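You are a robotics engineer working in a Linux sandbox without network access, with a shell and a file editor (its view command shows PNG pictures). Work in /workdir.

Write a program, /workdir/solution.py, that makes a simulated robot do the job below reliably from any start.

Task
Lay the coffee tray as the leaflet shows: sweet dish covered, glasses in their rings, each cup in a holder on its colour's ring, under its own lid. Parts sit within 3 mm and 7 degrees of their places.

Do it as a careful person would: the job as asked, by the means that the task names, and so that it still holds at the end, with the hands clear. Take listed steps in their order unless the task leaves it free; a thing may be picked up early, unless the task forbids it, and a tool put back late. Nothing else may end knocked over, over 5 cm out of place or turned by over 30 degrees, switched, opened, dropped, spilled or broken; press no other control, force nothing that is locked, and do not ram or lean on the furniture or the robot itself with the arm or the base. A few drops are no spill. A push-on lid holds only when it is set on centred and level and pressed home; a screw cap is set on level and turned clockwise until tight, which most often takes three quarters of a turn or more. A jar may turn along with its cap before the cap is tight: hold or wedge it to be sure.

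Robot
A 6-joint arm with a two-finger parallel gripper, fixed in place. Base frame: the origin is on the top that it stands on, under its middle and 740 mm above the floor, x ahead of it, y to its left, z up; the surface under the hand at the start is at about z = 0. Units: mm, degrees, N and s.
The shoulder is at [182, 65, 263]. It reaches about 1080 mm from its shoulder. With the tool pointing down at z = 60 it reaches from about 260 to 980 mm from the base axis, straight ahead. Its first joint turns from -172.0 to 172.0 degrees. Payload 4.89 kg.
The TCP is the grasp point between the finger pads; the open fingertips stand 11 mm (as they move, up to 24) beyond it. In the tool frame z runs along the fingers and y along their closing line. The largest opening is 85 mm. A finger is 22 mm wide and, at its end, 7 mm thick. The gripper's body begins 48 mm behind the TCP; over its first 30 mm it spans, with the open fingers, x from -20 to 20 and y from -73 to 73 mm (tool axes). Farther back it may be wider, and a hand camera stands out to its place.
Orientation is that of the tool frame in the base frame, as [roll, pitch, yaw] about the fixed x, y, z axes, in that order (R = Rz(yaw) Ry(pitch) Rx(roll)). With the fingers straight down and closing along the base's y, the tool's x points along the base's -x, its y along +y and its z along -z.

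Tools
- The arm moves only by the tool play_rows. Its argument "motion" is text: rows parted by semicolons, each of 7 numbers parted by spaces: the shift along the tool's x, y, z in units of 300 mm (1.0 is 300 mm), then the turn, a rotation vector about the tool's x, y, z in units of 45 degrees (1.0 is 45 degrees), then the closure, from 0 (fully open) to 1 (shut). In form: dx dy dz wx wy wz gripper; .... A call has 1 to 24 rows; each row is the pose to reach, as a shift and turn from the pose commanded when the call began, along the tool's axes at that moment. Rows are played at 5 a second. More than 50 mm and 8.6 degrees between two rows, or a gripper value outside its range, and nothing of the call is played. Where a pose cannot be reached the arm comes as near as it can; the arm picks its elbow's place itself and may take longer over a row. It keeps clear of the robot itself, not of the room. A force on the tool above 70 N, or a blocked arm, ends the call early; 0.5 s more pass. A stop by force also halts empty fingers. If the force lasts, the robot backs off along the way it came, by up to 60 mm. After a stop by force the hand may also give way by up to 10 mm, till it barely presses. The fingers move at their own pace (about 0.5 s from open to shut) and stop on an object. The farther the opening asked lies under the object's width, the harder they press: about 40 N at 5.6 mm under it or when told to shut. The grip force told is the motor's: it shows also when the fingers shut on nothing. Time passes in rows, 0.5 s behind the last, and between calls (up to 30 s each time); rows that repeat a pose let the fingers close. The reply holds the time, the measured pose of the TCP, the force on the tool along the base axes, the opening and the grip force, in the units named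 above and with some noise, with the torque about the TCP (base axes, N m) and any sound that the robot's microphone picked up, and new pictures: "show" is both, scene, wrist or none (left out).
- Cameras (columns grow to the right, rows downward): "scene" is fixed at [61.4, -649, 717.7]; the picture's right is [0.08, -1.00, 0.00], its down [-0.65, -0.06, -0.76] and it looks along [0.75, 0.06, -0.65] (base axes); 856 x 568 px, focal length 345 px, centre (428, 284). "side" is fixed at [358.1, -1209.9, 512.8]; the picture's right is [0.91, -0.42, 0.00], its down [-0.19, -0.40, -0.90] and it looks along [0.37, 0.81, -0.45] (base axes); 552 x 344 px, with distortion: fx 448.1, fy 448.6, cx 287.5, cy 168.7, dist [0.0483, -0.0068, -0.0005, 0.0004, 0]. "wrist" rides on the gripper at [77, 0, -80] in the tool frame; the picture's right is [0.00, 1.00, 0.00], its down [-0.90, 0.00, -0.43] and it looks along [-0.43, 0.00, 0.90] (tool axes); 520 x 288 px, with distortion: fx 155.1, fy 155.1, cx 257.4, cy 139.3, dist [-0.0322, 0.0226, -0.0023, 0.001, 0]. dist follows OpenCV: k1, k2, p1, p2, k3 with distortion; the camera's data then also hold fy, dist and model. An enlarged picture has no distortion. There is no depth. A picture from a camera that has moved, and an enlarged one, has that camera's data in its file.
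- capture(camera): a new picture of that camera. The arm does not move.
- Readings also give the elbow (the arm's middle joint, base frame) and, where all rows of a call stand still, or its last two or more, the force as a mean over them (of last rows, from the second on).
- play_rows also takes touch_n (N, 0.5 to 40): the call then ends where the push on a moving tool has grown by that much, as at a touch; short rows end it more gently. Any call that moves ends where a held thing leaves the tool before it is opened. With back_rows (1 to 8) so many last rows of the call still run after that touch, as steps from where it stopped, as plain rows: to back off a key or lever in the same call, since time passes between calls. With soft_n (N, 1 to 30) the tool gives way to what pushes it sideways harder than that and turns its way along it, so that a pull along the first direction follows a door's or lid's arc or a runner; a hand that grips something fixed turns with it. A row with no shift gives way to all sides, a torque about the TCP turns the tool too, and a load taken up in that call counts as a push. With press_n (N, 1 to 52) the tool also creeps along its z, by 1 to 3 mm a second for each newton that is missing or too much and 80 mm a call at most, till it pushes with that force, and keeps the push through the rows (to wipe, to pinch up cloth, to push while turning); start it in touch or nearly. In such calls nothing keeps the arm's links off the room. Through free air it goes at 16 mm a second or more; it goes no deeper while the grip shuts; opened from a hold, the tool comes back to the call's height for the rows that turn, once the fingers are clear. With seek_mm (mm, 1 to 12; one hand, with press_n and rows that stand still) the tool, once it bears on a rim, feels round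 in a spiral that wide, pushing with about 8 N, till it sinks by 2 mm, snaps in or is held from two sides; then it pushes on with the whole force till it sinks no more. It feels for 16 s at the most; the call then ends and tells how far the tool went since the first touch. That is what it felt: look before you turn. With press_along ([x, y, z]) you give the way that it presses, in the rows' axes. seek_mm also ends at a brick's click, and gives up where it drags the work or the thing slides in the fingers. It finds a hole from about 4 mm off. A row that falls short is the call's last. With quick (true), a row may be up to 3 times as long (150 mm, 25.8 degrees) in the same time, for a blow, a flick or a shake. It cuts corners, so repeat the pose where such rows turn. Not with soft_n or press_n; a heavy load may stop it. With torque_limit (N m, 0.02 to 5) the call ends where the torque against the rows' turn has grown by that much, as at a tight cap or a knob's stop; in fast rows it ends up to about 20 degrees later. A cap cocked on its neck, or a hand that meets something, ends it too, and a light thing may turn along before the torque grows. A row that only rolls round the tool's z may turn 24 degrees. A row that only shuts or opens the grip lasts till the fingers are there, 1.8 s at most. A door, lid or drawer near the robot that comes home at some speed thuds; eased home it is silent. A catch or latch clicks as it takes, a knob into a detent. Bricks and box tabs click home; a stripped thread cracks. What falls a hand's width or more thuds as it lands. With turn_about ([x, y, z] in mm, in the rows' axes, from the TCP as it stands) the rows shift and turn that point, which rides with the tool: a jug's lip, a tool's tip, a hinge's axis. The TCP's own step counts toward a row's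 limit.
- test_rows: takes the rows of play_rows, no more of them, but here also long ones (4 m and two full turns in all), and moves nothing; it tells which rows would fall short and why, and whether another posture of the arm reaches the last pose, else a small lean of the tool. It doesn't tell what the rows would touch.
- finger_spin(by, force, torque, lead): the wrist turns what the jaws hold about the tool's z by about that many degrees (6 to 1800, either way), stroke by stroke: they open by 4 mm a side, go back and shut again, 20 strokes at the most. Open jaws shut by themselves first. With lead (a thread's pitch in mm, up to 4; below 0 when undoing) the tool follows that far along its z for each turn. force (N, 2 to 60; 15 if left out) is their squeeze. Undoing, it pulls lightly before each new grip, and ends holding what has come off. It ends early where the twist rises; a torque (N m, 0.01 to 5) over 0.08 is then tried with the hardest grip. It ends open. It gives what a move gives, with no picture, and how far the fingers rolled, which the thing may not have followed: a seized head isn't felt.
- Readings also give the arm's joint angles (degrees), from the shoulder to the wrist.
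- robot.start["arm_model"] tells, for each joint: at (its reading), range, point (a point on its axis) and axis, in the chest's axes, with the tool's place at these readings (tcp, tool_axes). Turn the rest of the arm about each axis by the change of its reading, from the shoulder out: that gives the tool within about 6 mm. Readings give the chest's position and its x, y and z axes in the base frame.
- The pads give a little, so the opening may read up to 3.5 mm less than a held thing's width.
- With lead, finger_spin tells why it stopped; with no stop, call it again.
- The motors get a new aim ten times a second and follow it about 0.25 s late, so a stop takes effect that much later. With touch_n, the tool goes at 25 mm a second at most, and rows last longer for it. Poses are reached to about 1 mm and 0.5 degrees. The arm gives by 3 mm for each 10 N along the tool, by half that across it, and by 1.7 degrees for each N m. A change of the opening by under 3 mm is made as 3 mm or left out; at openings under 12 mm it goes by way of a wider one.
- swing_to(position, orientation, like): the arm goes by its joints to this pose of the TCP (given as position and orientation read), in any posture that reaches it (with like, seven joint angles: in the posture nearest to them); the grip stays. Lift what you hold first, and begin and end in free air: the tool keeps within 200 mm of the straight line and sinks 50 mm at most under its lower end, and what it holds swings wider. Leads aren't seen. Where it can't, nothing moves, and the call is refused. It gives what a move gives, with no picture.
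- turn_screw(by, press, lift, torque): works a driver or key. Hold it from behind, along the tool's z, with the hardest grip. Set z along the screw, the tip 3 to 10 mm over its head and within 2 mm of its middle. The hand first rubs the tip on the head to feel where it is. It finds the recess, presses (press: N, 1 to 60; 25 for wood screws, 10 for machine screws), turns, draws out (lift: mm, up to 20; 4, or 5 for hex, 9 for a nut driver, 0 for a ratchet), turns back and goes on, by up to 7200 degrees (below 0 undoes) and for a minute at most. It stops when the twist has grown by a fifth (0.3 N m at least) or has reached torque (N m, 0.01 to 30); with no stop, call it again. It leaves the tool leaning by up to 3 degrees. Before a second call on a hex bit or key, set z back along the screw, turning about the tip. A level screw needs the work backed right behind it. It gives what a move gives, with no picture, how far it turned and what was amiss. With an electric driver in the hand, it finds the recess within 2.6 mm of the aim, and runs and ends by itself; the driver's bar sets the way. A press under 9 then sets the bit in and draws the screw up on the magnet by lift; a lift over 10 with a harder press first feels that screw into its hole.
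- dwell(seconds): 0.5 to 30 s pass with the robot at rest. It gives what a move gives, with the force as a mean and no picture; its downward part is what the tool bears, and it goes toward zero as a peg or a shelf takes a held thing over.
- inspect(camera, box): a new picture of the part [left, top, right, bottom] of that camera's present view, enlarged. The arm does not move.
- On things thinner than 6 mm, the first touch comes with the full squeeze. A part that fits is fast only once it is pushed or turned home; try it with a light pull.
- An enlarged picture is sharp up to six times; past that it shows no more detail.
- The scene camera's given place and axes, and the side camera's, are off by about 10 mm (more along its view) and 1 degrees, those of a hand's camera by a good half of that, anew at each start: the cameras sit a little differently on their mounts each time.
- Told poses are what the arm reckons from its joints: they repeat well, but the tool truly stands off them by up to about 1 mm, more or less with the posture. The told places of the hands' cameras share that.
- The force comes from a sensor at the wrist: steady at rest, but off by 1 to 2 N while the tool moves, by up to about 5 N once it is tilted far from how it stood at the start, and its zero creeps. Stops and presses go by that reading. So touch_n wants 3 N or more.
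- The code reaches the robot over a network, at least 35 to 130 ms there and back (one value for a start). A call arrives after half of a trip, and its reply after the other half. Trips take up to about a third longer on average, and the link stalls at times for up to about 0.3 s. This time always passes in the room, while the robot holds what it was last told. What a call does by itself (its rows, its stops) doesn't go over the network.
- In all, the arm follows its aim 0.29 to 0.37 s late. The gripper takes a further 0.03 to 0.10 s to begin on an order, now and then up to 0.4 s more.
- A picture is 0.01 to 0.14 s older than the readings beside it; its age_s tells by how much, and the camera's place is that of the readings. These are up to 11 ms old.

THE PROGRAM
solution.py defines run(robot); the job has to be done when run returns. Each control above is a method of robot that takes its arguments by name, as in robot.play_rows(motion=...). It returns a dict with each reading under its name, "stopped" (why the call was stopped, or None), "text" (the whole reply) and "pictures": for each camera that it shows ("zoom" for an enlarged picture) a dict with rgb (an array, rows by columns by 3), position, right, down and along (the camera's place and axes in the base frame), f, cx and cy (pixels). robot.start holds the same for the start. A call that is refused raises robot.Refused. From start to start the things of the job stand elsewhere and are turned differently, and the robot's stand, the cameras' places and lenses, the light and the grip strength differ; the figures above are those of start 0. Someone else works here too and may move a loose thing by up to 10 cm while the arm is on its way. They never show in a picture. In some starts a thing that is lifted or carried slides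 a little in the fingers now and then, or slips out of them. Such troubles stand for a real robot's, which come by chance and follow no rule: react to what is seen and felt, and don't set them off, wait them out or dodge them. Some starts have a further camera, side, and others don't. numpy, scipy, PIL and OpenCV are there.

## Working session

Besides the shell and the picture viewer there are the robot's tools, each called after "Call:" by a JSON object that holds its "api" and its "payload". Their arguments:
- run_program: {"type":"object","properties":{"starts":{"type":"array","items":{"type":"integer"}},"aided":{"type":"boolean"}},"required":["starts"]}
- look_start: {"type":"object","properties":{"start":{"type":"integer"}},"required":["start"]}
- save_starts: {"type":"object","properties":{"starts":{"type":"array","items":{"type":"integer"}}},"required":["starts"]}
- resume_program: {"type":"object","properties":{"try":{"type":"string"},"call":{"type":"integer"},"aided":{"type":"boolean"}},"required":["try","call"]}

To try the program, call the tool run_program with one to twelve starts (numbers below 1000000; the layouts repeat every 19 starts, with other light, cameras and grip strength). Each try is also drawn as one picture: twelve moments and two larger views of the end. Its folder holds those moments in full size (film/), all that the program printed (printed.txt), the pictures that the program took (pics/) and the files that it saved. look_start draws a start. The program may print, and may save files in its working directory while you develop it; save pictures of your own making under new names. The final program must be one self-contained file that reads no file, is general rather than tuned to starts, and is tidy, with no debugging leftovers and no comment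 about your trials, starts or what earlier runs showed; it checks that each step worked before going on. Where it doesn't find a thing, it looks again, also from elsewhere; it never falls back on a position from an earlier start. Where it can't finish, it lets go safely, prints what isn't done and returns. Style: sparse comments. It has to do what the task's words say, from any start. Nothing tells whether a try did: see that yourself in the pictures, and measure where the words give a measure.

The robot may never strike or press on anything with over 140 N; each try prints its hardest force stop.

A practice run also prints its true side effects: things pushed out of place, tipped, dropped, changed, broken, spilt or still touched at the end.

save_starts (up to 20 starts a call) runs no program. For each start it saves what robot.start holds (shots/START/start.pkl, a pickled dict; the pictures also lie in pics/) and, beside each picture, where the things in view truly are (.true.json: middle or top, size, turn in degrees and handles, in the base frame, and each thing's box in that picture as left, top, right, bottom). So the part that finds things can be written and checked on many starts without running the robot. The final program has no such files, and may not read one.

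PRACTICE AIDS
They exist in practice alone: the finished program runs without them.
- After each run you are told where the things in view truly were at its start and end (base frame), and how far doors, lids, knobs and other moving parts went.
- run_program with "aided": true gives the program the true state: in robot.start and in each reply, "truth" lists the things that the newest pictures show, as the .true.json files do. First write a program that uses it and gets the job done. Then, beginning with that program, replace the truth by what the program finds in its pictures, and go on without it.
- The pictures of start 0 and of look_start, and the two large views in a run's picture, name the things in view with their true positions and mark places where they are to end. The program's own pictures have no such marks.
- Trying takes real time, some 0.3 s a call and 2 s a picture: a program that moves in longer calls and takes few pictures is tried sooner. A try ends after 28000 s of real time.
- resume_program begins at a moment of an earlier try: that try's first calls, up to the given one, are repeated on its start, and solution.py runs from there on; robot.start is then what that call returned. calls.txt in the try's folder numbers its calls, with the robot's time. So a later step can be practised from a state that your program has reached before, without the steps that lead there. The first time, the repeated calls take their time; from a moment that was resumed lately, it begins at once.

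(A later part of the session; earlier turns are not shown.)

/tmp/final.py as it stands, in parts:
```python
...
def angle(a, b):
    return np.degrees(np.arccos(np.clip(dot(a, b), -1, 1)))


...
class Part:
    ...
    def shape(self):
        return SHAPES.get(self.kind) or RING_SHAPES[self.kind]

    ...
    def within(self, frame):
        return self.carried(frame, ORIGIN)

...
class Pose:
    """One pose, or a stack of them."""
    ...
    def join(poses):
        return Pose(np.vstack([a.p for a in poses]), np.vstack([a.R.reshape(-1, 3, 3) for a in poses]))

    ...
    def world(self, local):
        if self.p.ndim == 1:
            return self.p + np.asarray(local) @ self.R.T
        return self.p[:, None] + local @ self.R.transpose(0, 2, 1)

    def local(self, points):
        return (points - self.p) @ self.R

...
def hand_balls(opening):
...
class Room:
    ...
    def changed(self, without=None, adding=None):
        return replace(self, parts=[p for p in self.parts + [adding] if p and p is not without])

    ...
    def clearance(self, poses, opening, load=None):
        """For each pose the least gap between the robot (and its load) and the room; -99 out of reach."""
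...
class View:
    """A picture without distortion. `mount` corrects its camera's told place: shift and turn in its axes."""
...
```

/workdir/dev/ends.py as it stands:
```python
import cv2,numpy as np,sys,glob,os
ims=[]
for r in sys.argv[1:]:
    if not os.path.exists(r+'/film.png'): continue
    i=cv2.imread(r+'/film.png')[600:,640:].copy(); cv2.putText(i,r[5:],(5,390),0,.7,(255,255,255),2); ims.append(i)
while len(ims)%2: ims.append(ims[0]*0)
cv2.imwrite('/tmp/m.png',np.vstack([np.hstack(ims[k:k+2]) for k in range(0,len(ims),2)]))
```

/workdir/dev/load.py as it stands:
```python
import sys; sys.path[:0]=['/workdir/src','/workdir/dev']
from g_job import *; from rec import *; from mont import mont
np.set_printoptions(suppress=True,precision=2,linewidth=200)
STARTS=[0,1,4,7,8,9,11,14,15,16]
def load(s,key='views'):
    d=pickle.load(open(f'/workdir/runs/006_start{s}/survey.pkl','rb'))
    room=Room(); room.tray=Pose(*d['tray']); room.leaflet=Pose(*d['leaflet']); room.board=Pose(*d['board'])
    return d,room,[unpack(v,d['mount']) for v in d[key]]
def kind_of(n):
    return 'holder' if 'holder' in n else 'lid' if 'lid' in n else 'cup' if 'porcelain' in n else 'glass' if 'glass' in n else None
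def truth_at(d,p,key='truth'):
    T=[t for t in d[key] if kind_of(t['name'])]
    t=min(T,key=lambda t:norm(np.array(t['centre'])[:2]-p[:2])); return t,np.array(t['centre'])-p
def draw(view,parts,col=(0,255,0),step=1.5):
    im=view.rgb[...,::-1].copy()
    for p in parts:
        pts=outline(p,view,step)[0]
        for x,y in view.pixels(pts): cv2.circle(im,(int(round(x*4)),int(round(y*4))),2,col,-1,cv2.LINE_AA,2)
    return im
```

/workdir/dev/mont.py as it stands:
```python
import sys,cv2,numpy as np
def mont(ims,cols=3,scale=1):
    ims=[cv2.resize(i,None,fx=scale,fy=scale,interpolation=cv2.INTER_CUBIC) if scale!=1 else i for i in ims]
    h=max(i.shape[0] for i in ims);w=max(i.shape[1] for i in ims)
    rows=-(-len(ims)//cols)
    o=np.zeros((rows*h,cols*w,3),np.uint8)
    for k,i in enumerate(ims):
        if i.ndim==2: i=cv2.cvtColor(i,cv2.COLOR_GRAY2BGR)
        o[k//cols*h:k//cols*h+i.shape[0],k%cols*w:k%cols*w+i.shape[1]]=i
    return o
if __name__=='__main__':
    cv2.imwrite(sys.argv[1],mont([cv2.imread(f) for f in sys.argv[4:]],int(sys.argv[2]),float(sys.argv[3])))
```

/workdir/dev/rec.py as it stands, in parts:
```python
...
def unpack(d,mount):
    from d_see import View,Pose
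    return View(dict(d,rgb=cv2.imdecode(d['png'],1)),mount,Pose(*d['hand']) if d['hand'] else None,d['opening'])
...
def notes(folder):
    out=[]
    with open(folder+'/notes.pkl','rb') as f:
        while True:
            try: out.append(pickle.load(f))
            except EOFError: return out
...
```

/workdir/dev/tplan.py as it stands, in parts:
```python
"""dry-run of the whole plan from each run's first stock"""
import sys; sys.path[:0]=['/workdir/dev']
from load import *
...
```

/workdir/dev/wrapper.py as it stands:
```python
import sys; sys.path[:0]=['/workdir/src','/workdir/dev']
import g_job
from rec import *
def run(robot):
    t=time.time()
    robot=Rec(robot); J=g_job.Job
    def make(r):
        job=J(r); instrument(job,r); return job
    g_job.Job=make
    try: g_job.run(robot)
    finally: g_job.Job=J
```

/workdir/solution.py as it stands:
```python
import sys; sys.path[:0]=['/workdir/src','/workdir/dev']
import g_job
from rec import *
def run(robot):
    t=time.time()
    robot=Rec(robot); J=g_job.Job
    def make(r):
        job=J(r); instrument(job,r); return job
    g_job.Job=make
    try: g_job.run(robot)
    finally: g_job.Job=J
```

Call:
{"api": "run_program", "payload": {"starts": [190,191,192,193,194,195,196,197,198,199]}}

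```text
start 190: the program ran to its end; ended at 685 s after 461 calls; force stops 0; side effects: none; picture: runs/039_start190/film.png
truly, at the start (base frame, mm): coffee tray middle [689.0, -350.0, 19.0], turned 45.0 degrees; cup holder middle [467.0, -436.0, 35.0], turned 45.0 degrees; blue porcelain cup middle [844.0, -408.0, 36.0], turned 137.0 degrees; blue cup lid middle [363.0, -571.0, 34.0], turned -123.0 degrees; small water glass middle [552.0, -733.0, 45.0], turned 156.0 degrees; cup holder middle [939.0, -216.0, 35.0], turned -86.0 degrees; red porcelain cup middle [491.0, -544.0, 36.0], turned -166.0 degrees; red cup lid middle [1046.0, -166.0, 34.0], turned -26.0 degrees; small water glass middle [370.0, -476.0, 45.0], turned -161.0 degrees; cup holder middle [684.0, -586.0, 35.0], turned -103.0 degrees; green porcelain cup middle [943.0, -61.0, 36.0], turned 81.0 degrees; green cup lid middle [601.0, -668.0, 34.0], turned -139.0 degrees; small water glass middle [775.0, -127.0, 45.0], turned 45.0 degrees; cup holder middle [839.0, -191.0, 35.0], turned 45.0 degrees; yellow porcelain cup middle [457.0, -694.0, 36.0], turned 4.0 degrees; yellow cup lid middle [803.0, -45.0, 34.0], turned -78.0 degrees
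truly, at the end (base frame, mm): coffee tray middle [689.0, -350.0, 19.0], turned 45.0 degrees; cup holder middle [655.0, -474.0, 39.0], turned 60.0 degrees; blue porcelain cup middle [655.0, -474.0, 53.0], turned 122.0 degrees; blue cup lid middle [655.0, -475.0, 93.0], turned -101.0 degrees; small water glass middle [719.0, -220.0, 49.0], turned -173.0 degrees; cup holder middle [814.0, -315.0, 39.0], turned -138.0 degrees; red porcelain cup middle [708.0, -421.0, 53.0], turned -144.0 degrees; red cup lid middle [708.0, -421.0, 93.0], turned -49.0 degrees; small water glass middle [561.0, -380.0, 49.0], turned -138.0 degrees; cup holder middle [709.0, -421.0, 39.0], turned -95.0 degrees; green porcelain cup middle [761.0, -369.0, 53.0], turned 59.0 degrees; green cup lid middle [762.0, -368.0, 93.0], turned -116.0 degrees; small water glass middle [613.0, -327.0, 49.0], turned 21.0 degrees; cup holder middle [762.0, -369.0, 39.0], turned -38.0 degrees; yellow porcelain cup middle [814.0, -315.0, 53.0], turned 42.0 degrees; yellow cup lid middle [815.0, -316.0, 93.0], turned -93.0 degrees
the tray is laid

start 191: the program ran to its end; ended at 1042 s after 715 calls; force stops 0; side effects: none; picture: runs/039_start191/film.png
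truly, at the start (base frame, mm): coffee tray middle [548.0, -279.0, 19.0], turned 45.0 degrees; cup holder middle [226.0, -340.0, 23.0], turned 101.0 degrees; blue porcelain cup middle [672.0, 39.0, 36.0], turned 159.0 degrees; blue cup lid middle [512.0, -570.0, 34.0], turned -102.0 degrees; small water glass middle [334.0, -485.0, 45.0], turned -49.0 degrees; cup holder middle [843.0, -144.0, 35.0], turned 60.0 degrees; red porcelain cup middle [389.0, -429.0, 36.0], turned 45.0 degrees; red cup lid middle [818.0, -252.0, 34.0], turned 140.0 degrees; small water glass middle [186.0, -367.0, 18.0], turned 32.0 degrees; cup holder middle [283.0, -528.0, 35.0], turned -40.0 degrees; green porcelain cup middle [813.0, 44.0, 36.0], turned -41.0 degrees; green cup lid middle [402.0, -663.0, 34.0], turned 179.0 degrees; small water glass middle [642.0, -75.0, 45.0], turned -96.0 degrees; cup holder middle [697.0, -120.0, 35.0], turned 45.0 degrees; yellow porcelain cup middle [392.0, -553.0, 36.0], turned 45.0 degrees; yellow cup lid middle [730.0, -21.0, 34.0], turned -18.0 degrees
truly, at the end (base frame, mm): coffee tray middle [548.0, -279.0, 19.0], turned 45.0 degrees; cup holder middle [673.0, -246.0, 39.0], turned 111.0 degrees; blue porcelain cup middle [514.0, -405.0, 53.0], turned 114.0 degrees; blue cup lid middle [514.0, -404.0, 93.0], turned -95.0 degrees; small water glass middle [472.0, -256.0, 49.0], turned -42.0 degrees; cup holder middle [619.0, -298.0, 39.0], turned 61.0 degrees; red porcelain cup middle [566.0, -352.0, 53.0], turned 67.0 degrees; red cup lid middle [566.0, -352.0, 93.0], turned 117.0 degrees; small water glass middle [577.0, -150.0, 49.0], turned 77.0 degrees; cup holder middle [514.0, -404.0, 39.0], turned 4.0 degrees; green porcelain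 cup middle [620.0, -299.0, 53.0], turned -71.0 degrees; green cup lid middle [619.0, -299.0, 93.0], turned -151.0 degrees; small water glass middle [525.0, -204.0, 49.0], turned -98.0 degrees; cup holder middle [566.0, -351.0, 39.0], turned 15.0 degrees; yellow porcelain cup middle [674.0, -246.0, 53.0], turned 82.0 degrees; yellow cup lid middle [673.0, -246.0, 93.0], turned -41.0 degrees
the glass is not where it was
the holder has moved
the holder does not sit
the holder does not sit
the holder does not sit
the holder does not sit
the holder does not sit
the holder does not sit
the holder does not sit
the tray is laid

start 192: the program ran to its end; ended at 721 s after 513 calls; force stops 0; side effects: none; picture: runs/039_start192/film.png
truly, at the start (base frame, mm): coffee tray middle [689.0, -350.0, 19.0], turned 45.0 degrees; cup holder middle [501.0, -482.0, 35.0], turned 148.0 degrees; blue porcelain cup middle [781.0, -65.0, 36.0], turned 35.0 degrees; blue cup lid middle [593.0, -703.0, 34.0], turned 64.0 degrees; small water glass middle [406.0, -496.0, 45.0], turned 45.0 degrees; cup holder middle [889.0, -368.0, 35.0], turned 129.0 degrees; red porcelain cup middle [802.0, -468.0, 36.0], turned 167.0 degrees; red cup lid middle [1030.0, -260.0, 34.0], turned -149.0 degrees; small water glass middle [327.0, -531.0, 45.0], turned -87.0 degrees; cup holder middle [704.0, -562.0, 35.0], turned -100.0 degrees; green porcelain cup middle [962.0, -83.0, 36.0], turned -104.0 degrees; green cup lid middle [521.0, -756.0, 34.0], turned -65.0 degrees; small water glass middle [765.0, -150.0, 45.0], turned -140.0 degrees; cup holder middle [839.0, -191.0, 35.0], turned 45.0 degrees; yellow porcelain cup middle [573.0, -560.0, 36.0], turned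 71.0 degrees; yellow cup lid middle [947.0, -217.0, 34.0], turned -152.0 degrees
truly, at the end (base frame, mm): coffee tray middle [689.0, -350.0, 19.0], turned 45.0 degrees; cup holder middle [655.0, -474.0, 39.0], turned 171.0 degrees; blue porcelain cup middle [654.0, -474.0, 53.0], turned 5.0 degrees; blue cup lid middle [655.0, -473.0, 93.0], turned 80.0 degrees; small water glass middle [560.0, -380.0, 49.0], turned 60.0 degrees; cup holder middle [761.0, -369.0, 39.0], turned -170.0 degrees; red porcelain cup middle [707.0, -421.0, 53.0], turned 167.0 degrees; red cup lid middle [707.0, -422.0, 93.0], turned -171.0 degrees; small water glass middle [719.0, -220.0, 49.0], turned -43.0 degrees; cup holder middle [708.0, -421.0, 39.0], turned -92.0 degrees; green porcelain cup middle [760.0, -369.0, 53.0], turned -128.0 degrees; green cup lid middle [761.0, -369.0, 93.0], turned -35.0 degrees; small water glass middle [613.0, -327.0, 49.0], turned -163.0 degrees; cup holder middle [813.0, -316.0, 39.0], turned 38.0 degrees; yellow porcelain cup middle [814.0, -316.0, 53.0], turned 93.0 degrees; yellow cup lid middle [814.0, -315.0, 93.0], turned -159.0 degrees
the tray is laid

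start 193: the program ran to its end; ended at 741 s after 524 calls; force stops 0; side effects: none; picture: runs/039_start193/film.png
truly, at the start (base frame, mm): coffee tray middle [725.0, -315.0, 19.0], turned 45.0 degrees; cup holder middle [519.0, -410.0, 35.0], turned -132.0 degrees; blue porcelain cup middle [871.0, -31.0, 36.0], turned 45.0 degrees; blue cup lid middle [662.0, -610.0, 34.0], turned -135.0 degrees; small water glass middle [513.0, -507.0, 45.0], turned 160.0 degrees; cup holder middle [1010.0, -181.0, 35.0], turned 130.0 degrees; red porcelain cup middle [414.0, -456.0, 36.0], turned 161.0 degrees; red cup lid middle [938.0, -219.0, 34.0], turned 45.0 degrees; small water glass middle [344.0, -501.0, 45.0], turned -137.0 degrees; cup holder middle [444.0, -585.0, 35.0], turned 45.0 degrees; green porcelain cup middle [1037.0, -94.0, 36.0], turned -134.0 degrees; green cup lid middle [482.0, -660.0, 34.0], turned -74.0 degrees; small water glass middle [810.0, -92.0, 45.0], turned 45.0 degrees; cup holder middle [874.0, -156.0, 35.0], turned 45.0 degrees; yellow porcelain cup middle [707.0, -552.0, 36.0], turned 25.0 degrees; yellow cup lid middle [987.0, -34.0, 34.0], turned 172.0 degrees
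truly, at the end (base frame, mm): coffee tray middle [725.0, -315.0, 19.0], turned 45.0 degrees; cup holder middle [744.0, -386.0, 39.0], turned -95.0 degrees; blue porcelain cup middle [690.0, -440.0, 53.0], turned 23.0 degrees; blue cup lid middle [691.0, -440.0, 93.0], turned -127.0 degrees; small water glass middle [596.0, -345.0, 49.0], turned 175.0 degrees; cup holder middle [850.0, -281.0, 39.0], turned 167.0 degrees; red porcelain cup middle [744.0, -386.0, 53.0], turned -170.0 degrees; red cup lid middle [744.0, -387.0, 93.0], turned 30.0 degrees; small water glass middle [755.0, -186.0, 49.0], turned -92.0 degrees; cup holder middle [690.0, -440.0, 39.0], turned 68.0 degrees; green porcelain cup middle [796.0, -333.0, 53.0], turned -148.0 degrees; green cup lid middle [796.0, -333.0, 93.0], turned -44.0 degrees; small water glass middle [702.0, -238.0, 49.0], turned 97.0 degrees; cup holder middle [796.0, -333.0, 39.0], turned -23.0 degrees; yellow porcelain cup middle [849.0, -280.0, 53.0], turned 48.0 degrees; yellow cup lid middle [849.0, -280.0, 93.0], turned 157.0 degrees
the tray is laid

start 194: the program ran to its end; ended at 1341 s after 1010 calls; force stops 0; side effects: none; picture: runs/039_start194/film.png
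truly, at the start (base frame, mm): coffee tray middle [654.0, -244.0, 19.0], turned 45.0 degrees; cup holder middle [608.0, -529.0, 35.0], turned -180.0 degrees; blue porcelain cup middle [735.0, 110.0, 23.0], turned -131.0 degrees; blue cup lid middle [434.0, -454.0, 34.0], turned 45.0 degrees; small water glass middle [315.0, -315.0, 18.0], turned -144.0 degrees; cup holder middle [904.0, -112.0, 35.0], turned 15.0 degrees; red porcelain cup middle [704.0, -440.0, 36.0], turned -11.0 degrees; red cup lid middle [899.0, -240.0, 34.0], turned 130.0 degrees; small water glass middle [538.0, -569.0, 45.0], turned -62.0 degrees; cup holder middle [294.0, -441.0, 35.0], turned 24.0 degrees; green porcelain cup middle [987.0, -153.0, 36.0], turned 39.0 degrees; green cup lid middle [437.0, -578.0, 34.0], turned 45.0 degrees; small water glass middle [740.0, -21.0, 45.0], turned 45.0 degrees; cup holder middle [803.0, -85.0, 35.0], turned 45.0 degrees; yellow porcelain cup middle [498.0, -518.0, 36.0], turned 45.0 degrees; yellow cup lid middle [864.0, -24.0, 34.0], turned 45.0 degrees
truly, at the end (base frame, mm): coffee tray middle [654.0, -244.0, 19.0], turned 45.0 degrees; cup holder middle [672.0, -316.0, 39.0], turned -172.0 degrees; blue porcelain cup middle [620.0, -368.0, 53.0], turned -40.0 degrees; blue cup lid middle [619.0, -368.0, 93.0], turned 67.0 degrees; small water glass middle [684.0, -115.0, 49.0], turned -111.0 degrees; cup holder middle [779.0, -210.0, 39.0], turned 8.0 degrees; red porcelain cup middle [672.0, -316.0, 53.0], turned -4.0 degrees; red cup lid middle [673.0, -316.0, 93.0], turned 115.0 degrees; small water glass middle [524.0, -274.0, 49.0], turned -44.0 degrees; cup holder middle [620.0, -369.0, 39.0], turned 77.0 degrees; green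 porcelain cup middle [725.0, -263.0, 53.0], turned 24.0 degrees; green cup lid middle [726.0, -262.0, 93.0], turned 82.0 degrees; small water glass middle [578.0, -220.0, 49.0], turned 22.0 degrees; cup holder middle [726.0, -263.0, 39.0], turned 52.0 degrees; yellow porcelain cup middle [780.0, -211.0, 53.0], turned 82.0 degrees; yellow cup lid middle [779.0, -209.0, 93.0], turned 30.0 degrees
the yellow cup is not where it was
the yellow cup is not where it was
no yellow cup is to be seen
no yellow cup is to be seen
no yellow cup is to be seen
no yellow cup is to be seen
no yellow cup is to be seen
no yellow cup is to be seen
no yellow cup is to be seen
not done: yellow cup, yellow lid

start 195: the program ran to its end; ended at 631 s after 461 calls; force stops 0; side effects: none; picture: runs/039_start195/film.png
truly, at the start (base frame, mm): coffee tray middle [654.0, -315.0, 19.0], turned 45.0 degrees; cup holder middle [384.0, -467.0, 35.0], turned 65.0 degrees; blue porcelain cup middle [813.0, -38.0, 36.0], turned 31.0 degrees; blue cup lid middle [478.0, -492.0, 34.0], turned -17.0 degrees; small water glass middle [629.0, -588.0, 45.0], turned -49.0 degrees; cup holder middle [985.0, -204.0, 35.0], turned 138.0 degrees; red porcelain cup middle [728.0, -471.0, 36.0], turned -55.0 degrees; red cup lid middle [869.0, -202.0, 34.0], turned 31.0 degrees; small water glass middle [288.0, -525.0, 45.0], turned -70.0 degrees; cup holder middle [373.0, -585.0, 35.0], turned 45.0 degrees; green porcelain cup middle [908.0, -286.0, 36.0], turned 173.0 degrees; green cup lid middle [457.0, -678.0, 34.0], turned 76.0 degrees; small water glass middle [740.0, -92.0, 45.0], turned 45.0 degrees; cup holder middle [803.0, -156.0, 35.0], turned 45.0 degrees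; yellow porcelain cup middle [566.0, -638.0, 36.0], turned 84.0 degrees; yellow cup lid middle [853.0, -363.0, 34.0], turned 125.0 degrees
truly, at the end (base frame, mm): coffee tray middle [654.0, -315.0, 19.0], turned 45.0 degrees; cup holder middle [620.0, -439.0, 39.0], turned 95.0 degrees; blue porcelain cup middle [619.0, -439.0, 53.0], turned -7.0 degrees; blue cup lid middle [619.0, -440.0, 93.0], turned -2.0 degrees; small water glass middle [525.0, -346.0, 49.0], turned -41.0 degrees; cup holder middle [726.0, -334.0, 39.0], turned 144.0 degrees; red porcelain cup middle [673.0, -386.0, 53.0], turned -56.0 degrees; red cup lid middle [673.0, -387.0, 93.0], turned 8.0 degrees; small water glass middle [685.0, -187.0, 49.0], turned -18.0 degrees; cup holder middle [779.0, -281.0, 39.0], turned 90.0 degrees; green porcelain cup middle [726.0, -335.0, 53.0], turned 165.0 degrees; green cup lid middle [725.0, -334.0, 93.0], turned 105.0 degrees; small water glass middle [577.0, -292.0, 49.0], turned 22.0 degrees; cup holder middle [674.0, -387.0, 39.0], turned 38.0 degrees; yellow porcelain cup middle [778.0, -281.0, 53.0], turned 114.0 degrees; yellow cup lid middle [778.0, -280.0, 93.0], turned 125.0 degrees
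the tray is laid

start 196: the program ran to its end; ended at 624 s after 462 calls; force stops 0; side effects: none; picture: runs/039_start196/film.png
truly, at the start (base frame, mm): coffee tray middle [689.0, -279.0, 19.0], turned 45.0 degrees; cup holder middle [467.0, -365.0, 35.0], turned 45.0 degrees; blue porcelain cup middle [943.0, -260.0, 36.0], turned -71.0 degrees; blue cup lid middle [486.0, -513.0, 34.0], turned 172.0 degrees; small water glass middle [431.0, -441.0, 45.0], turned -152.0 degrees; cup holder middle [897.0, -187.0, 35.0], turned 104.0 degrees; red porcelain cup middle [530.0, -429.0, 36.0], turned 45.0 degrees; red cup lid middle [857.0, -24.0, 34.0], turned -99.0 degrees; small water glass middle [367.0, -542.0, 45.0], turned -4.0 degrees; cup holder middle [588.0, -472.0, 35.0], turned -28.0 degrees; green porcelain cup middle [981.0, 15.0, 36.0], turned 63.0 degrees; green cup lid middle [457.0, -634.0, 34.0], turned 137.0 degrees; small water glass middle [775.0, -57.0, 45.0], turned 45.0 degrees; cup holder middle [839.0, -120.0, 35.0], turned 45.0 degrees; yellow porcelain cup middle [576.0, -607.0, 36.0], turned 27.0 degrees; yellow cup lid middle [1041.0, -181.0, 34.0], turned 179.0 degrees
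truly, at the end (base frame, mm): coffee tray middle [689.0, -279.0, 19.0], turned 45.0 degrees; cup holder middle [655.0, -404.0, 39.0], turned 67.0 degrees; blue porcelain cup middle [654.0, -404.0, 53.0], turned -85.0 degrees; blue cup lid middle [655.0, -404.0, 93.0], turned -173.0 degrees; small water glass middle [666.0, -203.0, 49.0], turned 170.0 degrees; cup holder middle [762.0, -298.0, 39.0], turned 164.0 degrees; red porcelain cup middle [707.0, -350.0, 53.0], turned 60.0 degrees; red cup lid middle [708.0, -350.0, 93.0], turned -129.0 degrees; small water glass middle [561.0, -309.0, 49.0], turned 27.0 degrees; cup holder middle [708.0, -351.0, 39.0], turned -14.0 degrees; green porcelain cup middle [761.0, -298.0, 53.0], turned 41.0 degrees; green cup lid middle [760.0, -298.0, 93.0], turned 175.0 degrees; small water glass middle [613.0, -257.0, 49.0], turned 21.0 degrees; cup holder middle [814.0, -246.0, 39.0], turned 38.0 degrees; yellow porcelain cup middle [814.0, -246.0, 53.0], turned 57.0 degrees; yellow cup lid middle [814.0, -246.0, 93.0], turned 171.0 degrees
the tray is laid

start 197: the program ran to its end; ended at 698 s after 469 calls; force stops 0; side effects: none; picture: runs/039_start197/film.png
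truly, at the start (base frame, mm): coffee tray middle [654.0, -315.0, 19.0], turned 45.0 degrees; cup holder middle [431.0, -400.0, 35.0], turned 45.0 degrees; blue porcelain cup middle [949.0, -180.0, 36.0], turned -61.0 degrees; blue cup lid middle [516.0, -628.0, 34.0], turned 78.0 degrees; small water glass middle [361.0, -465.0, 45.0], turned -45.0 degrees; cup holder middle [906.0, -322.0, 35.0], turned -137.0 degrees; red porcelain cup middle [300.0, -539.0, 36.0], turned 19.0 degrees; red cup lid middle [867.0, -219.0, 34.0], turned 45.0 degrees; small water glass middle [438.0, -508.0, 45.0], turned -162.0 degrees; cup holder middle [373.0, -585.0, 35.0], turned 45.0 degrees; green porcelain cup middle [911.0, 2.0, 36.0], turned -97.0 degrees; green cup lid middle [417.0, -670.0, 34.0], turned 70.0 degrees; small water glass middle [727.0, -88.0, 45.0], turned 165.0 degrees; cup holder middle [803.0, -156.0, 35.0], turned 45.0 degrees; yellow porcelain cup middle [561.0, -525.0, 36.0], turned 10.0 degrees; yellow cup lid middle [779.0, 31.0, 28.0], turned -56.0 degrees
truly, at the end (base frame, mm): coffee tray middle [654.0, -315.0, 19.0], turned 45.0 degrees; cup holder middle [620.0, -440.0, 39.0], turned 67.0 degrees; blue porcelain cup middle [619.0, -440.0, 53.0], turned -83.0 degrees; blue cup lid middle [619.0, -441.0, 93.0], turned 93.0 degrees; small water glass middle [524.0, -344.0, 49.0], turned -23.0 degrees; cup holder middle [673.0, -387.0, 39.0], turned 178.0 degrees; red porcelain cup middle [673.0, -387.0, 53.0], turned 56.0 degrees; red cup lid middle [673.0, -387.0, 93.0], turned 30.0 degrees; small water glass middle [632.0, -238.0, 49.0], turned -71.0 degrees; cup holder middle [779.0, -281.0, 39.0], turned 90.0 degrees; green porcelain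 cup middle [726.0, -333.0, 53.0], turned -127.0 degrees; green cup lid middle [726.0, -333.0, 93.0], turned 107.0 degrees; small water glass middle [578.0, -292.0, 49.0], turned 143.0 degrees; cup holder middle [726.0, -334.0, 39.0], turned 67.0 degrees; yellow porcelain cup middle [779.0, -280.0, 53.0], turned 32.0 degrees; yellow cup lid middle [778.0, -280.0, 93.0], turned -92.0 degrees
the tray is laid

start 198: the program ran to its end; ended at 723 s after 508 calls; force stops 0; side effects: none; picture: runs/039_start198/film.png
truly, at the start (base frame, mm): coffee tray middle [725.0, -315.0, 19.0], turned 45.0 degrees; cup holder middle [634.0, -524.0, 35.0], turned -147.0 degrees; blue porcelain cup middle [1014.0, -173.0, 36.0], turned -153.0 degrees; blue cup lid middle [554.0, -450.0, 34.0], turned 49.0 degrees; small water glass middle [564.0, -602.0, 45.0], turned 30.0 degrees; cup holder middle [946.0, -93.0, 35.0], turned 147.0 degrees; red porcelain cup middle [666.0, -628.0, 36.0], turned -22.0 degrees; red cup lid middle [938.0, -219.0, 34.0], turned 45.0 degrees; small water glass middle [480.0, -528.0, 45.0], turned 88.0 degrees; cup holder middle [418.0, -578.0, 35.0], turned -28.0 degrees; green porcelain cup middle [996.0, -34.0, 36.0], turned 45.0 degrees; green cup lid middle [424.0, -441.0, 34.0], turned -34.0 degrees; small water glass middle [823.0, -103.0, 45.0], turned 17.0 degrees; cup holder middle [874.0, -156.0, 35.0], turned 45.0 degrees; yellow porcelain cup middle [796.0, -481.0, 36.0], turned 134.0 degrees; yellow cup lid middle [1070.0, -110.0, 34.0], turned 102.0 degrees
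truly, at the end (base frame, mm): coffee tray middle [725.0, -315.0, 19.0], turned 45.0 degrees; cup holder middle [744.0, -387.0, 39.0], turned -133.0 degrees; blue porcelain cup middle [691.0, -439.0, 53.0], turned -161.0 degrees; blue cup lid middle [691.0, -439.0, 93.0], turned 57.0 degrees; small water glass middle [596.0, -344.0, 49.0], turned 46.0 degrees; cup holder middle [850.0, -281.0, 39.0], turned 140.0 degrees; red porcelain cup middle [743.0, -386.0, 53.0], turned -8.0 degrees; red cup lid middle [744.0, -386.0, 93.0], turned 30.0 degrees; small water glass middle [702.0, -239.0, 49.0], turned 96.0 degrees; cup holder middle [691.0, -439.0, 39.0], turned -4.0 degrees; green porcelain cup middle [797.0, -333.0, 53.0], turned 77.0 degrees; green cup lid middle [797.0, -333.0, 93.0], turned -4.0 degrees; small water glass middle [648.0, -292.0, 49.0], turned -5.0 degrees; cup holder middle [796.0, -333.0, 39.0], turned -37.0 degrees; yellow porcelain cup middle [849.0, -281.0, 53.0], turned 149.0 degrees; yellow cup lid middle [850.0, -280.0, 93.0], turned 87.0 degrees
there is no room for the hand to set the green cup down
the tray is laid

start 199: the program ran to its end; ended at 726 s after 499 calls; force stops 0; side effects: none; picture: runs/039_start199/film.png
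truly, at the start (base frame, mm): coffee tray middle [635.0, -310.0, 19.0], turned 90.0 degrees; cup holder middle [538.0, -528.0, 35.0], turned 90.0 degrees; blue porcelain cup middle [504.0, -18.0, 36.0], turned 142.0 degrees; blue cup lid middle [627.0, -722.0, 34.0], turned -173.0 degrees; small water glass middle [620.0, -630.0, 45.0], turned 154.0 degrees; cup holder middle [676.0, -14.0, 35.0], turned -108.0 degrees; red porcelain cup middle [607.0, -510.0, 36.0], turned -175.0 degrees; red cup lid middle [808.0, -297.0, 34.0], turned 128.0 degrees; small water glass middle [538.0, -700.0, 45.0], turned 90.0 degrees; cup holder middle [709.0, -609.0, 35.0], turned 57.0 degrees; green porcelain cup middle [548.0, 58.0, 36.0], turned 93.0 degrees; green cup lid middle [718.0, -700.0, 34.0], turned 90.0 degrees; small water glass middle [538.0, -92.0, 45.0], turned 90.0 degrees; cup holder middle [628.0, -92.0, 35.0], turned 90.0 degrees; yellow porcelain cup middle [816.0, -562.0, 36.0], turned -92.0 degrees; yellow cup lid middle [802.0, -11.0, 34.0], turned 85.0 degrees
truly, at the end (base frame, mm): coffee tray middle [635.0, -310.0, 19.0], turned 90.0 degrees; cup holder middle [699.0, -348.0, 39.0], turned 151.0 degrees; blue porcelain cup middle [699.0, -423.0, 53.0], turned 120.0 degrees; blue cup lid middle [700.0, -423.0, 93.0], turned -158.0 degrees; small water glass middle [564.0, -272.0, 49.0], turned 102.0 degrees; cup holder middle [699.0, -198.0, 39.0], turned -121.0 degrees; red porcelain cup middle [699.0, -348.0, 53.0], turned -159.0 degrees; red cup lid middle [700.0, -347.0, 93.0], turned 121.0 degrees; small water glass middle [565.0, -423.0, 49.0], turned 104.0 degrees; cup holder middle [698.0, -423.0, 39.0], turned 65.0 degrees; green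 porcelain cup middle [699.0, -272.0, 53.0], turned 70.0 degrees; green cup lid middle [700.0, -271.0, 93.0], turned 112.0 degrees; small water glass middle [565.0, -348.0, 49.0], turned 37.0 degrees; cup holder middle [700.0, -272.0, 39.0], turned 30.0 degrees; yellow porcelain cup middle [700.0, -198.0, 53.0], turned -79.0 degrees; yellow cup lid middle [700.0, -197.0, 93.0], turned 70.0 degrees
the tray is laid
```

```bash
cd /workdir && cp dev/wrapper.py solution.py && python dev/ends.py runs/039_start191 runs/039_start194 && python -c "
import cv2,numpy as np
a=cv2.imread('runs/039_start191/film.png')[:600]; b=cv2.imread('/tmp/m.png'); cv2.imwrite('/tmp/m.png',np.vstack([a,b]))"
```

```text
(no output)
```

View /tmp/m.png

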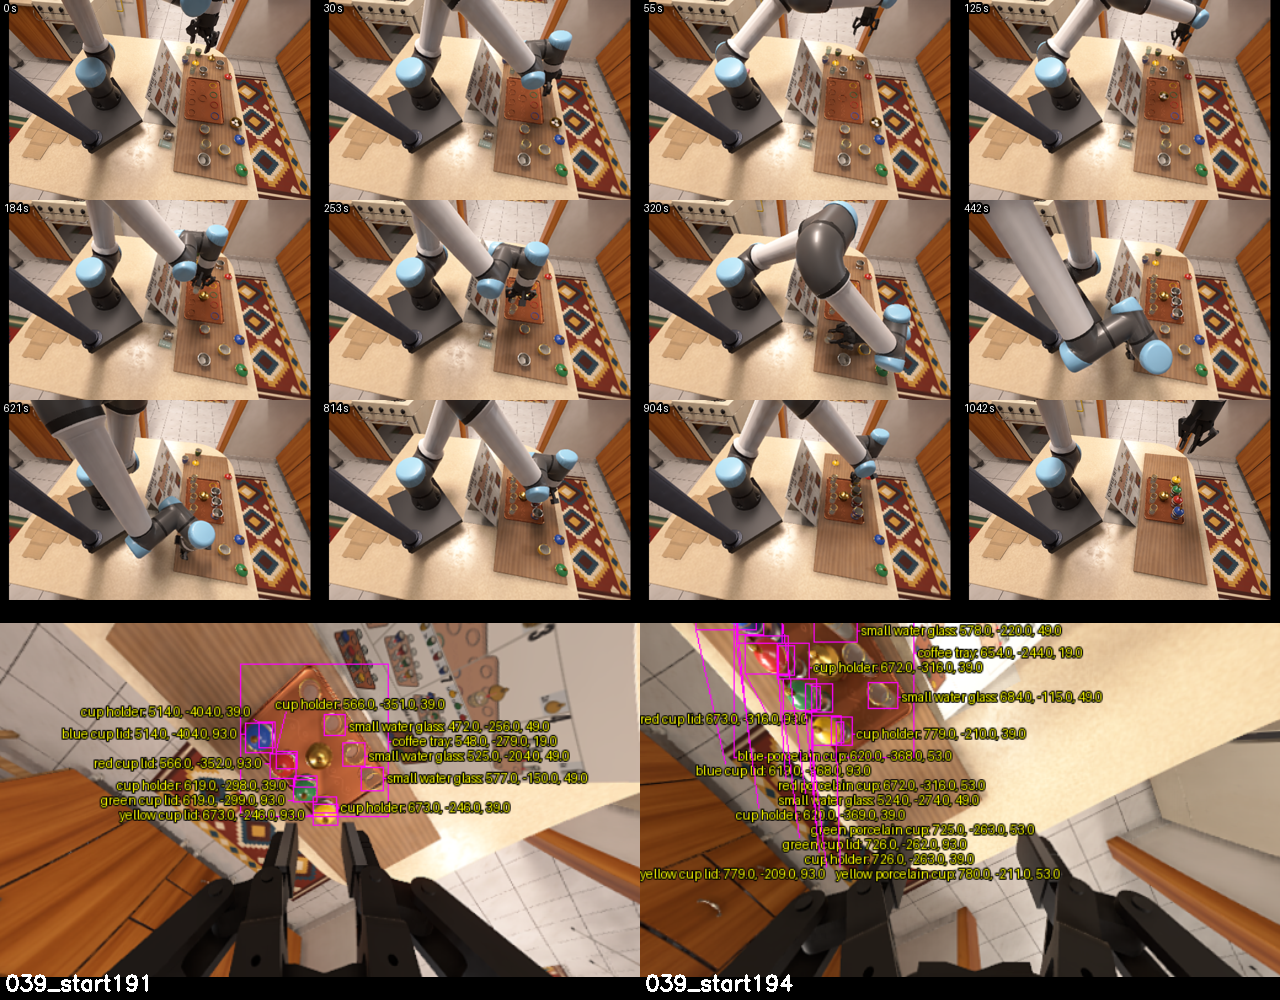

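Call:
{"api": "run_program", "payload": {"starts": [191,194]}}

```text
start 191: the program ran to its end; ended at 782 s after 545 calls; force stops 0; side effects: none; picture: runs/040_start191/film.png
truly, at the start (base frame, mm): coffee tray middle [548.0, -279.0, 19.0], turned 45.0 degrees; cup holder middle [226.0, -340.0, 23.0], turned 101.0 degrees; blue porcelain cup middle [672.0, 39.0, 36.0], turned 159.0 degrees; blue cup lid middle [512.0, -570.0, 34.0], turned -102.0 degrees; small water glass middle [334.0, -485.0, 45.0], turned -49.0 degrees; cup holder middle [843.0, -144.0, 35.0], turned 60.0 degrees; red porcelain cup middle [389.0, -429.0, 36.0], turned 45.0 degrees; red cup lid middle [818.0, -252.0, 34.0], turned 140.0 degrees; small water glass middle [186.0, -367.0, 18.0], turned 32.0 degrees; cup holder middle [283.0, -528.0, 35.0], turned -40.0 degrees; green porcelain cup middle [813.0, 44.0, 36.0], turned -41.0 degrees; green cup lid middle [402.0, -663.0, 34.0], turned 179.0 degrees; small water glass middle [642.0, -75.0, 45.0], turned -96.0 degrees; cup holder middle [697.0, -120.0, 35.0], turned 45.0 degrees; yellow porcelain cup middle [392.0, -553.0, 36.0], turned 45.0 degrees; yellow cup lid middle [730.0, -21.0, 34.0], turned -18.0 degrees
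truly, at the end (base frame, mm): coffee tray middle [548.0, -279.0, 19.0], turned 45.0 degrees; cup holder middle [673.0, -246.0, 39.0], turned 126.0 degrees; blue porcelain cup middle [513.0, -404.0, 53.0], turned 114.0 degrees; blue cup lid middle [514.0, -405.0, 93.0], turned -95.0 degrees; small water glass middle [526.0, -203.0, 49.0], turned -20.0 degrees; cup holder middle [619.0, -299.0, 39.0], turned 68.0 degrees; red porcelain cup middle [567.0, -352.0, 53.0], turned 67.0 degrees; red cup lid middle [567.0, -352.0, 93.0], turned 118.0 degrees; small water glass middle [577.0, -151.0, 49.0], turned 42.0 degrees; cup holder middle [513.0, -404.0, 39.0], turned -4.0 degrees; green porcelain cup middle [620.0, -299.0, 53.0], turned -71.0 degrees; green cup lid middle [621.0, -299.0, 93.0], turned -151.0 degrees; small water glass middle [471.0, -257.0, 49.0], turned -126.0 degrees; cup holder middle [567.0, -351.0, 39.0], turned 15.0 degrees; yellow porcelain cup middle [673.0, -246.0, 53.0], turned 82.0 degrees; yellow cup lid middle [673.0, -246.0, 93.0], turned -41.0 degrees
the holder is not where it was
the tray is laid
real 828 cpu 88 ['256', '172']

start 194: the program ran to its end; ended at 734 s after 501 calls; force stops 0; side effects: none; picture: runs/040_start194/film.png
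truly, at the start (base frame, mm): coffee tray middle [654.0, -244.0, 19.0], turned 45.0 degrees; cup holder middle [608.0, -529.0, 35.0], turned -180.0 degrees; blue porcelain cup middle [735.0, 110.0, 23.0], turned -131.0 degrees; blue cup lid middle [434.0, -454.0, 34.0], turned 45.0 degrees; small water glass middle [315.0, -315.0, 18.0], turned -144.0 degrees; cup holder middle [904.0, -112.0, 35.0], turned 15.0 degrees; red porcelain cup middle [704.0, -440.0, 36.0], turned -11.0 degrees; red cup lid middle [899.0, -240.0, 34.0], turned 130.0 degrees; small water glass middle [538.0, -569.0, 45.0], turned -62.0 degrees; cup holder middle [294.0, -441.0, 35.0], turned 24.0 degrees; green porcelain cup middle [987.0, -153.0, 36.0], turned 39.0 degrees; green cup lid middle [437.0, -578.0, 34.0], turned 45.0 degrees; small water glass middle [740.0, -21.0, 45.0], turned 45.0 degrees; cup holder middle [803.0, -85.0, 35.0], turned 45.0 degrees; yellow porcelain cup middle [498.0, -518.0, 36.0], turned 45.0 degrees; yellow cup lid middle [864.0, -24.0, 34.0], turned 45.0 degrees
truly, at the end (base frame, mm): coffee tray middle [654.0, -244.0, 19.0], turned 45.0 degrees; cup holder middle [672.0, -316.0, 39.0], turned -171.0 degrees; blue porcelain cup middle [619.0, -369.0, 53.0], turned -86.0 degrees; blue cup lid middle [620.0, -369.0, 93.0], turned 60.0 degrees; small water glass middle [683.0, -114.0, 49.0], turned -110.0 degrees; cup holder middle [778.0, -210.0, 39.0], turned 8.0 degrees; red porcelain cup middle [672.0, -316.0, 53.0], turned -4.0 degrees; red cup lid middle [673.0, -317.0, 93.0], turned 115.0 degrees; small water glass middle [525.0, -274.0, 49.0], turned -46.0 degrees; cup holder middle [620.0, -369.0, 39.0], turned 69.0 degrees; green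 porcelain cup middle [726.0, -262.0, 53.0], turned 24.0 degrees; green cup lid middle [726.0, -262.0, 93.0], turned 83.0 degrees; small water glass middle [577.0, -221.0, 49.0], turned 22.0 degrees; cup holder middle [727.0, -263.0, 39.0], turned 60.0 degrees; yellow porcelain cup middle [779.0, -210.0, 53.0], turned 82.0 degrees; yellow cup lid middle [778.0, -210.0, 93.0], turned 30.0 degrees
the tray is laid
real 778 cpu 79 ['259', '174']
```

```bash
cd /workdir && ls runs/039_start191 && ls runs/039_start191/pics | wc -l && ls runs/039_start191/pics | sed -n '1,6p' && cat runs/039_start191/pics/$(ls runs/039_start191/pics | grep json | tail -1) | head -c 600; echo; awk '$4=="inspect"{n++; printf "%d:%d@%d ", n,$1,$2}' runs/039_start191/calls.txt | tr ' ' '\n' | awk -F@ '$2>380 && $2<560' | tr '\n' ' '
```

```text
calls.txt
film
film.png
pics
printed.txt
solution.py
524
000_scene.json
000_scene.png
000_side.json
000_side.png
000_wrist.json
000_wrist.png
{"position": [449.5, -291.7, 299.5], "right": [-0.1362, 0.9906, 0.0019], "down": [0.9074, 0.1241, 0.4015], "along": [0.3976, 0.0565, -0.9159], "f": 395.9, "cx": 24.3, "cy": 113.5, "age_s": 0.082}
112:278@382 113:281@384 114:289@396 115:290@396 116:293@401 117:297@405 118:299@408 119:302@411 120:310@423 121:311@423 122:314@429 123:318@433 124:320@442 125:324@449 126:325@449 127:326@449 128:327@449 129:329@453 130:330@453 131:331@453 132:332@453 133:334@456 134:336@459 135:339@473 136:342@476 137:351@493 138:354@499 139:356@501 140:359@507 141:361@509 142:364@515 143:368@521 144:371@526 145:373@529 146:376@535 147:378@537 148:381@543 149:385@548 150:388@554 151:390@556 
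```

```bash
cd /workdir && cat > dev/pics.py <<'E'
import sys,glob,json,cv2,numpy as np
sys.path[:0]=['/workdir/dev']
from mont import mont
run,cols,size=sys.argv[1],int(sys.argv[2]),int(sys.argv[3])
F=sorted(f for f in glob.glob(run+'/pics/*.png') if '/000_' not in f)
ims=[]
for a in sys.argv[4:]:
    f=[f for f in F if int(f.split('/')[-1].split('_')[0])==int(a)]
    if not f: print('no',a); continue
    i=cv2.imread(f[0]); s=size/max(i.shape[:2]); i=cv2.resize(i,None,fx=s,fy=s,interpolation=cv2.INTER_AREA); cv2.putText(i,a,(3,14),0,.5,(0,255,0),1); ims.append(i)
cv2.imwrite('/tmp/m.png',mont(ims,cols))
E
ls runs/039_start191/pics | grep png | sed -n '4,8p;135,140p'
```

```text
002_scene.png
004_zoom.png
007_zoom.png
009_zoom.png
012_zoom.png
368_zoom.png
369_zoom.png
371_zoom.png
373_zoom.png
377_zoom.png
380_zoom.png
```

```bash
cd /workdir && sed -i "s/F=sorted(.*/F=sorted(glob.glob(run+'\/pics\/*zoom.png'),key=lambda f:int(f.split('\/')[-1].split('_')[0]))/; s/f=\[f for f in F if .*/f=F[int(a)-1:int(a)]/" dev/pics.py && python dev/pics.py runs/039_start191 7 190 133 134 135 136 137 138 139 140 141 142 143 144 145 146 147 148 149 150 151 152 153; awk '$4=="inspect"{n++; printf "%d:%d@%d ", n,$1,$2}' runs/039_start191/calls.txt | tr ' ' '\n' | awk -F@ '$2>556 && $2<830' | tr '\n' ' '
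```

```text
152:393@562 153:395@565 154:398@570 155:402@580 156:405@585 157:407@588 158:410@594 159:412@596 160:415@602 161:419@606 162:422@612 163:424@615 164:427@621 165:429@623 166:432@629 167:437@641 168:440@647 169:442@650 170:445@655 171:447@658 172:450@664 173:454@668 174:457@674 175:459@677 176:462@682 177:464@685 178:467@691 179:471@700 180:474@706 181:478@710 182:480@713 183:481@713 184:482@713 185:483@713 186:485@717 187:486@717 188:487@717 189:488@717 190:490@721 191:492@724 192:494@731 193:497@733 194:506@751 195:509@756 196:513@760 197:515@763 198:518@766 199:526@779 200:527@779 201:530@784 202:534@788 203:536@791 204:539@794 205:547@807 206:548@807 207:551@814 208:555@818 209:557@822 210:560@824 
```

View /tmp/m.png

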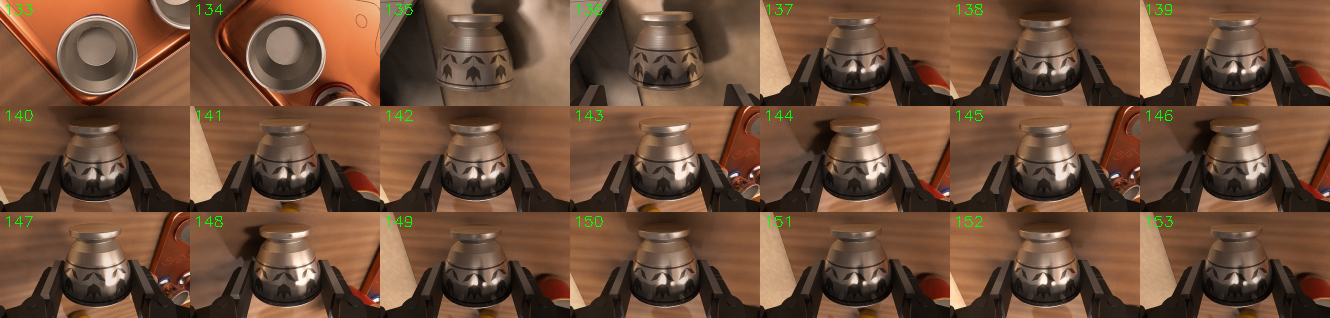

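```bash
cd /workdir && cat > dev/old.py <<'E'
import sys,glob,json; sys.path[:0]=['/workdir/dev']
from load import *
def old_views(run,ref):
    N=notes(ref); n=[n for n in N if n['views']][-1]; v=unpack(n['views'][0],n['mount'])
    told=Pose(v.hand.local(v.told.p),v.hand.R.T@v.told.R)
    F=sorted(glob.glob(run+'/pics/*zoom.png'),key=lambda f:int(f.split('/')[-1].split('_')[0]))
    def view(k,opening):
        f=F[k-1]; d=json.load(open(f[:-3]+'json')); d['rgb']=cv2.imread(f)[...,::-1]
        R=np.array([d['right'],d['down'],d['along']]).T; U,_,V=np.linalg.svd(R); R=U@V; H=R@told.R.T
        return View(d,n['mount'],Pose(np.array(d['position'])-H@told.p,H),opening)
    return view,N,len(F)
E
cat > /tmp/t191.py <<'E'
import sys; sys.path[:0]=['/workdir/dev']
from old import *
view,N,_=old_views('runs/039_start191','runs/040_start191'); room=N[-1]['room'].changed(); room.parts=[]
ims=[]
for k in list(range(137,149))+[178,179,180]:
    v=view(k,53); h=v.hand
    best=None
    for dz,dd in product((-8,0,8),(-6,0,6)):
        p=Part('holder',h.p+h.R[:,2]*(10+dd)-Z*(35+dz),Z)
        p=fit(p,[v],(3,3,3,4,4,0)); 
        if best is None or p.match>best.match: best=p
    c,r=hand_balls(53)
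    print(k,'tcp',h.p,'lean %.1f'%angle(h.R[:,2],-Z),'foot',best.foot,'tilt %.1f m %.2f'%(best.tilt,best.match),'in hand',best.within(h).foot,'handgap %.1f'%(h.world(c)[:,2]-r-12).min(), 'clear %.1f'%room.clearance(Pose.join([h]),53)[0])
    ims.append(draw(v,[best],step=4))
cv2.imwrite('/tmp/m.png',mont([cv2.resize(i,None,fx=.6,fy=.6,interpolation=cv2.INTER_AREA) for i in ims[:4]+ims[-2:]],3))
E
python /tmp/t191.py;  grep -v '  refit' runs/040_start191/log.txt | awk '/^MOVE/{f=($0~/holder.*False/)} f' | cut -c1-170
```

```text
137 tcp [ 280.16 -429.92   98.83] lean 8.0 foot [ 272.49 -430.41   54.92] tilt 11.6 m 0.29 in hand [ 7.23 -0.13 43.99] handgap 96.9 clear 53.4
138 tcp [ 280.62 -430.69   50.37] lean 8.1 foot [ 270.75 -432.65    8.14] tilt 12.7 m 0.33 in hand [ 7.58 -2.91 42.65] handgap 48.5 clear 13.1
139 tcp [ 280.39 -430.42   99.54] lean 8.0 foot [ 274.19 -432.53   54.12] tilt 11.3 m 0.30 in hand [ 5.14  0.02 45.61] handgap 97.7 clear 54.1
140 tcp [ 279.91 -430.16   50.14] lean 8.0 foot [ 271.4  -432.09    7.71] tilt 11.9 m 0.33 in hand [ 6.65 -1.91 42.76] handgap 48.3 clear 12.9
141 tcp [ 280.08 -430.52   99.64] lean 8.0 foot [ 273.91 -431.23   55.75] tilt 4.1 m 0.30 in hand [ 6.05  0.8  43.91] handgap 97.8 clear 54.2
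142 tcp [ 280.06 -429.5    50.  ] lean 8.0 foot [ 273.05 -429.88    7.06] tilt 10.5 m 0.30 in hand [ 6.79  0.31 42.98] handgap 48.1 clear 12.7
143 tcp [ 266.19 -444.21   99.47] lean 22.0 foot [ 269.93 -437.52   50.82] tilt 6.7 m 0.28 in hand [  4.73 -10.97  47.78] handgap 87.2 clear 55.4
144 tcp [ 266.53 -443.02   49.86] lean 22.1 foot [ 268.24 -432.43    8.93] tilt 12.9 m 0.29 in hand [ 8.27 -6.61 40.97] handgap 37.6 clear 5.7
145 tcp [ 266.1  -443.2    99.37] lean 22.0 foot [ 269.55 -437.14   51.44] tilt 2.8 m 0.28 in hand [  4.49 -11.33  46.89] handgap 87.1 clear 55.3
146 tcp [ 265.68 -442.38   49.9 ] lean 22.1 foot [ 277.73 -442.84   -4.3 ] tilt 7.0 m 0.29 in hand [ -5.92 -13.21  53.62] handgap 37.6 clear 5.8
147 tcp [ 266.31 -442.39   99.49] lean 22.0 foot [ 272.57 -435.89   50.8 ] tilt 8.3 m 0.28 in hand [ 2.74 -9.62 48.5 ] handgap 87.2 clear 55.4
148 tcp [ 265.94 -443.12   49.57] lean 22.0 foot [ 274.74 -444.82    0.74] tilt 20.4 m 0.30 in hand [ -4.65 -14.    47.41] handgap 37.3 clear 5.5
178 tcp [ 269.83 -422.78   49.57] lean 7.9 foot [ 266.76 -422.57    5.53] tilt 6.7 m 0.29 in hand [ 4.52 -3.19 43.79] handgap 47.8 clear 12.4
179 tcp [ 249.94 -438.92   98.98] lean 3.2 foot [ 252.55 -439.59   54.31] tilt 10.8 m 0.33 in hand [ 3.88  2.59 44.51] handgap 101.8 clear 65.7
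180 tcp [ 252.35 -440.12   49.77] lean 3.2 foot [ 255.36 -440.95    5.38] tilt 11.0 m 0.37 in hand [ 4.03  2.96 44.22] handgap 52.6 clear 16.5
MOVE holder [242.3 -353.6 18.5] 77.86 lean -80.00 cost 3.70 False #301 t424
look holder [8.5 6.7 1.7] 73.73 0.13 #303 t434
TROUBLE the holder is not where it was #303 t434
stock 18 {} #319 t451

MOVE holder [256.8 -343.7 17.4] 76.45 lean -80.00 cost 12.70 False #319 t451
look holder [-0.0 -0.3 0.5] 76.34 0.50 #321 t460
look holder [-0.3 0.1 0.3] 76.63 0.50 #324 t462
grip 39.52 36.70 20.00 [-0.7 -1.7 0.1] #327 t468
carry [19.3 94.7 93.1 55.3] len 74.05 #328 t469
held [1.5 0.8 -0.0] 0.48 free [1.2 0.0 0.1] 2.13 0.60 #333 t480
held [-0.4 0.1 0.0] 0.53 free [-0.5 -0.7 -0.2] 1.84 0.61 #336 t485
touch True [0.0 -0.4 0.2] [-0.3 -0.1 0.5] #336 t485
look holder [0.2 0.2 -0.0] 76.19 0.57 #340 t490
```

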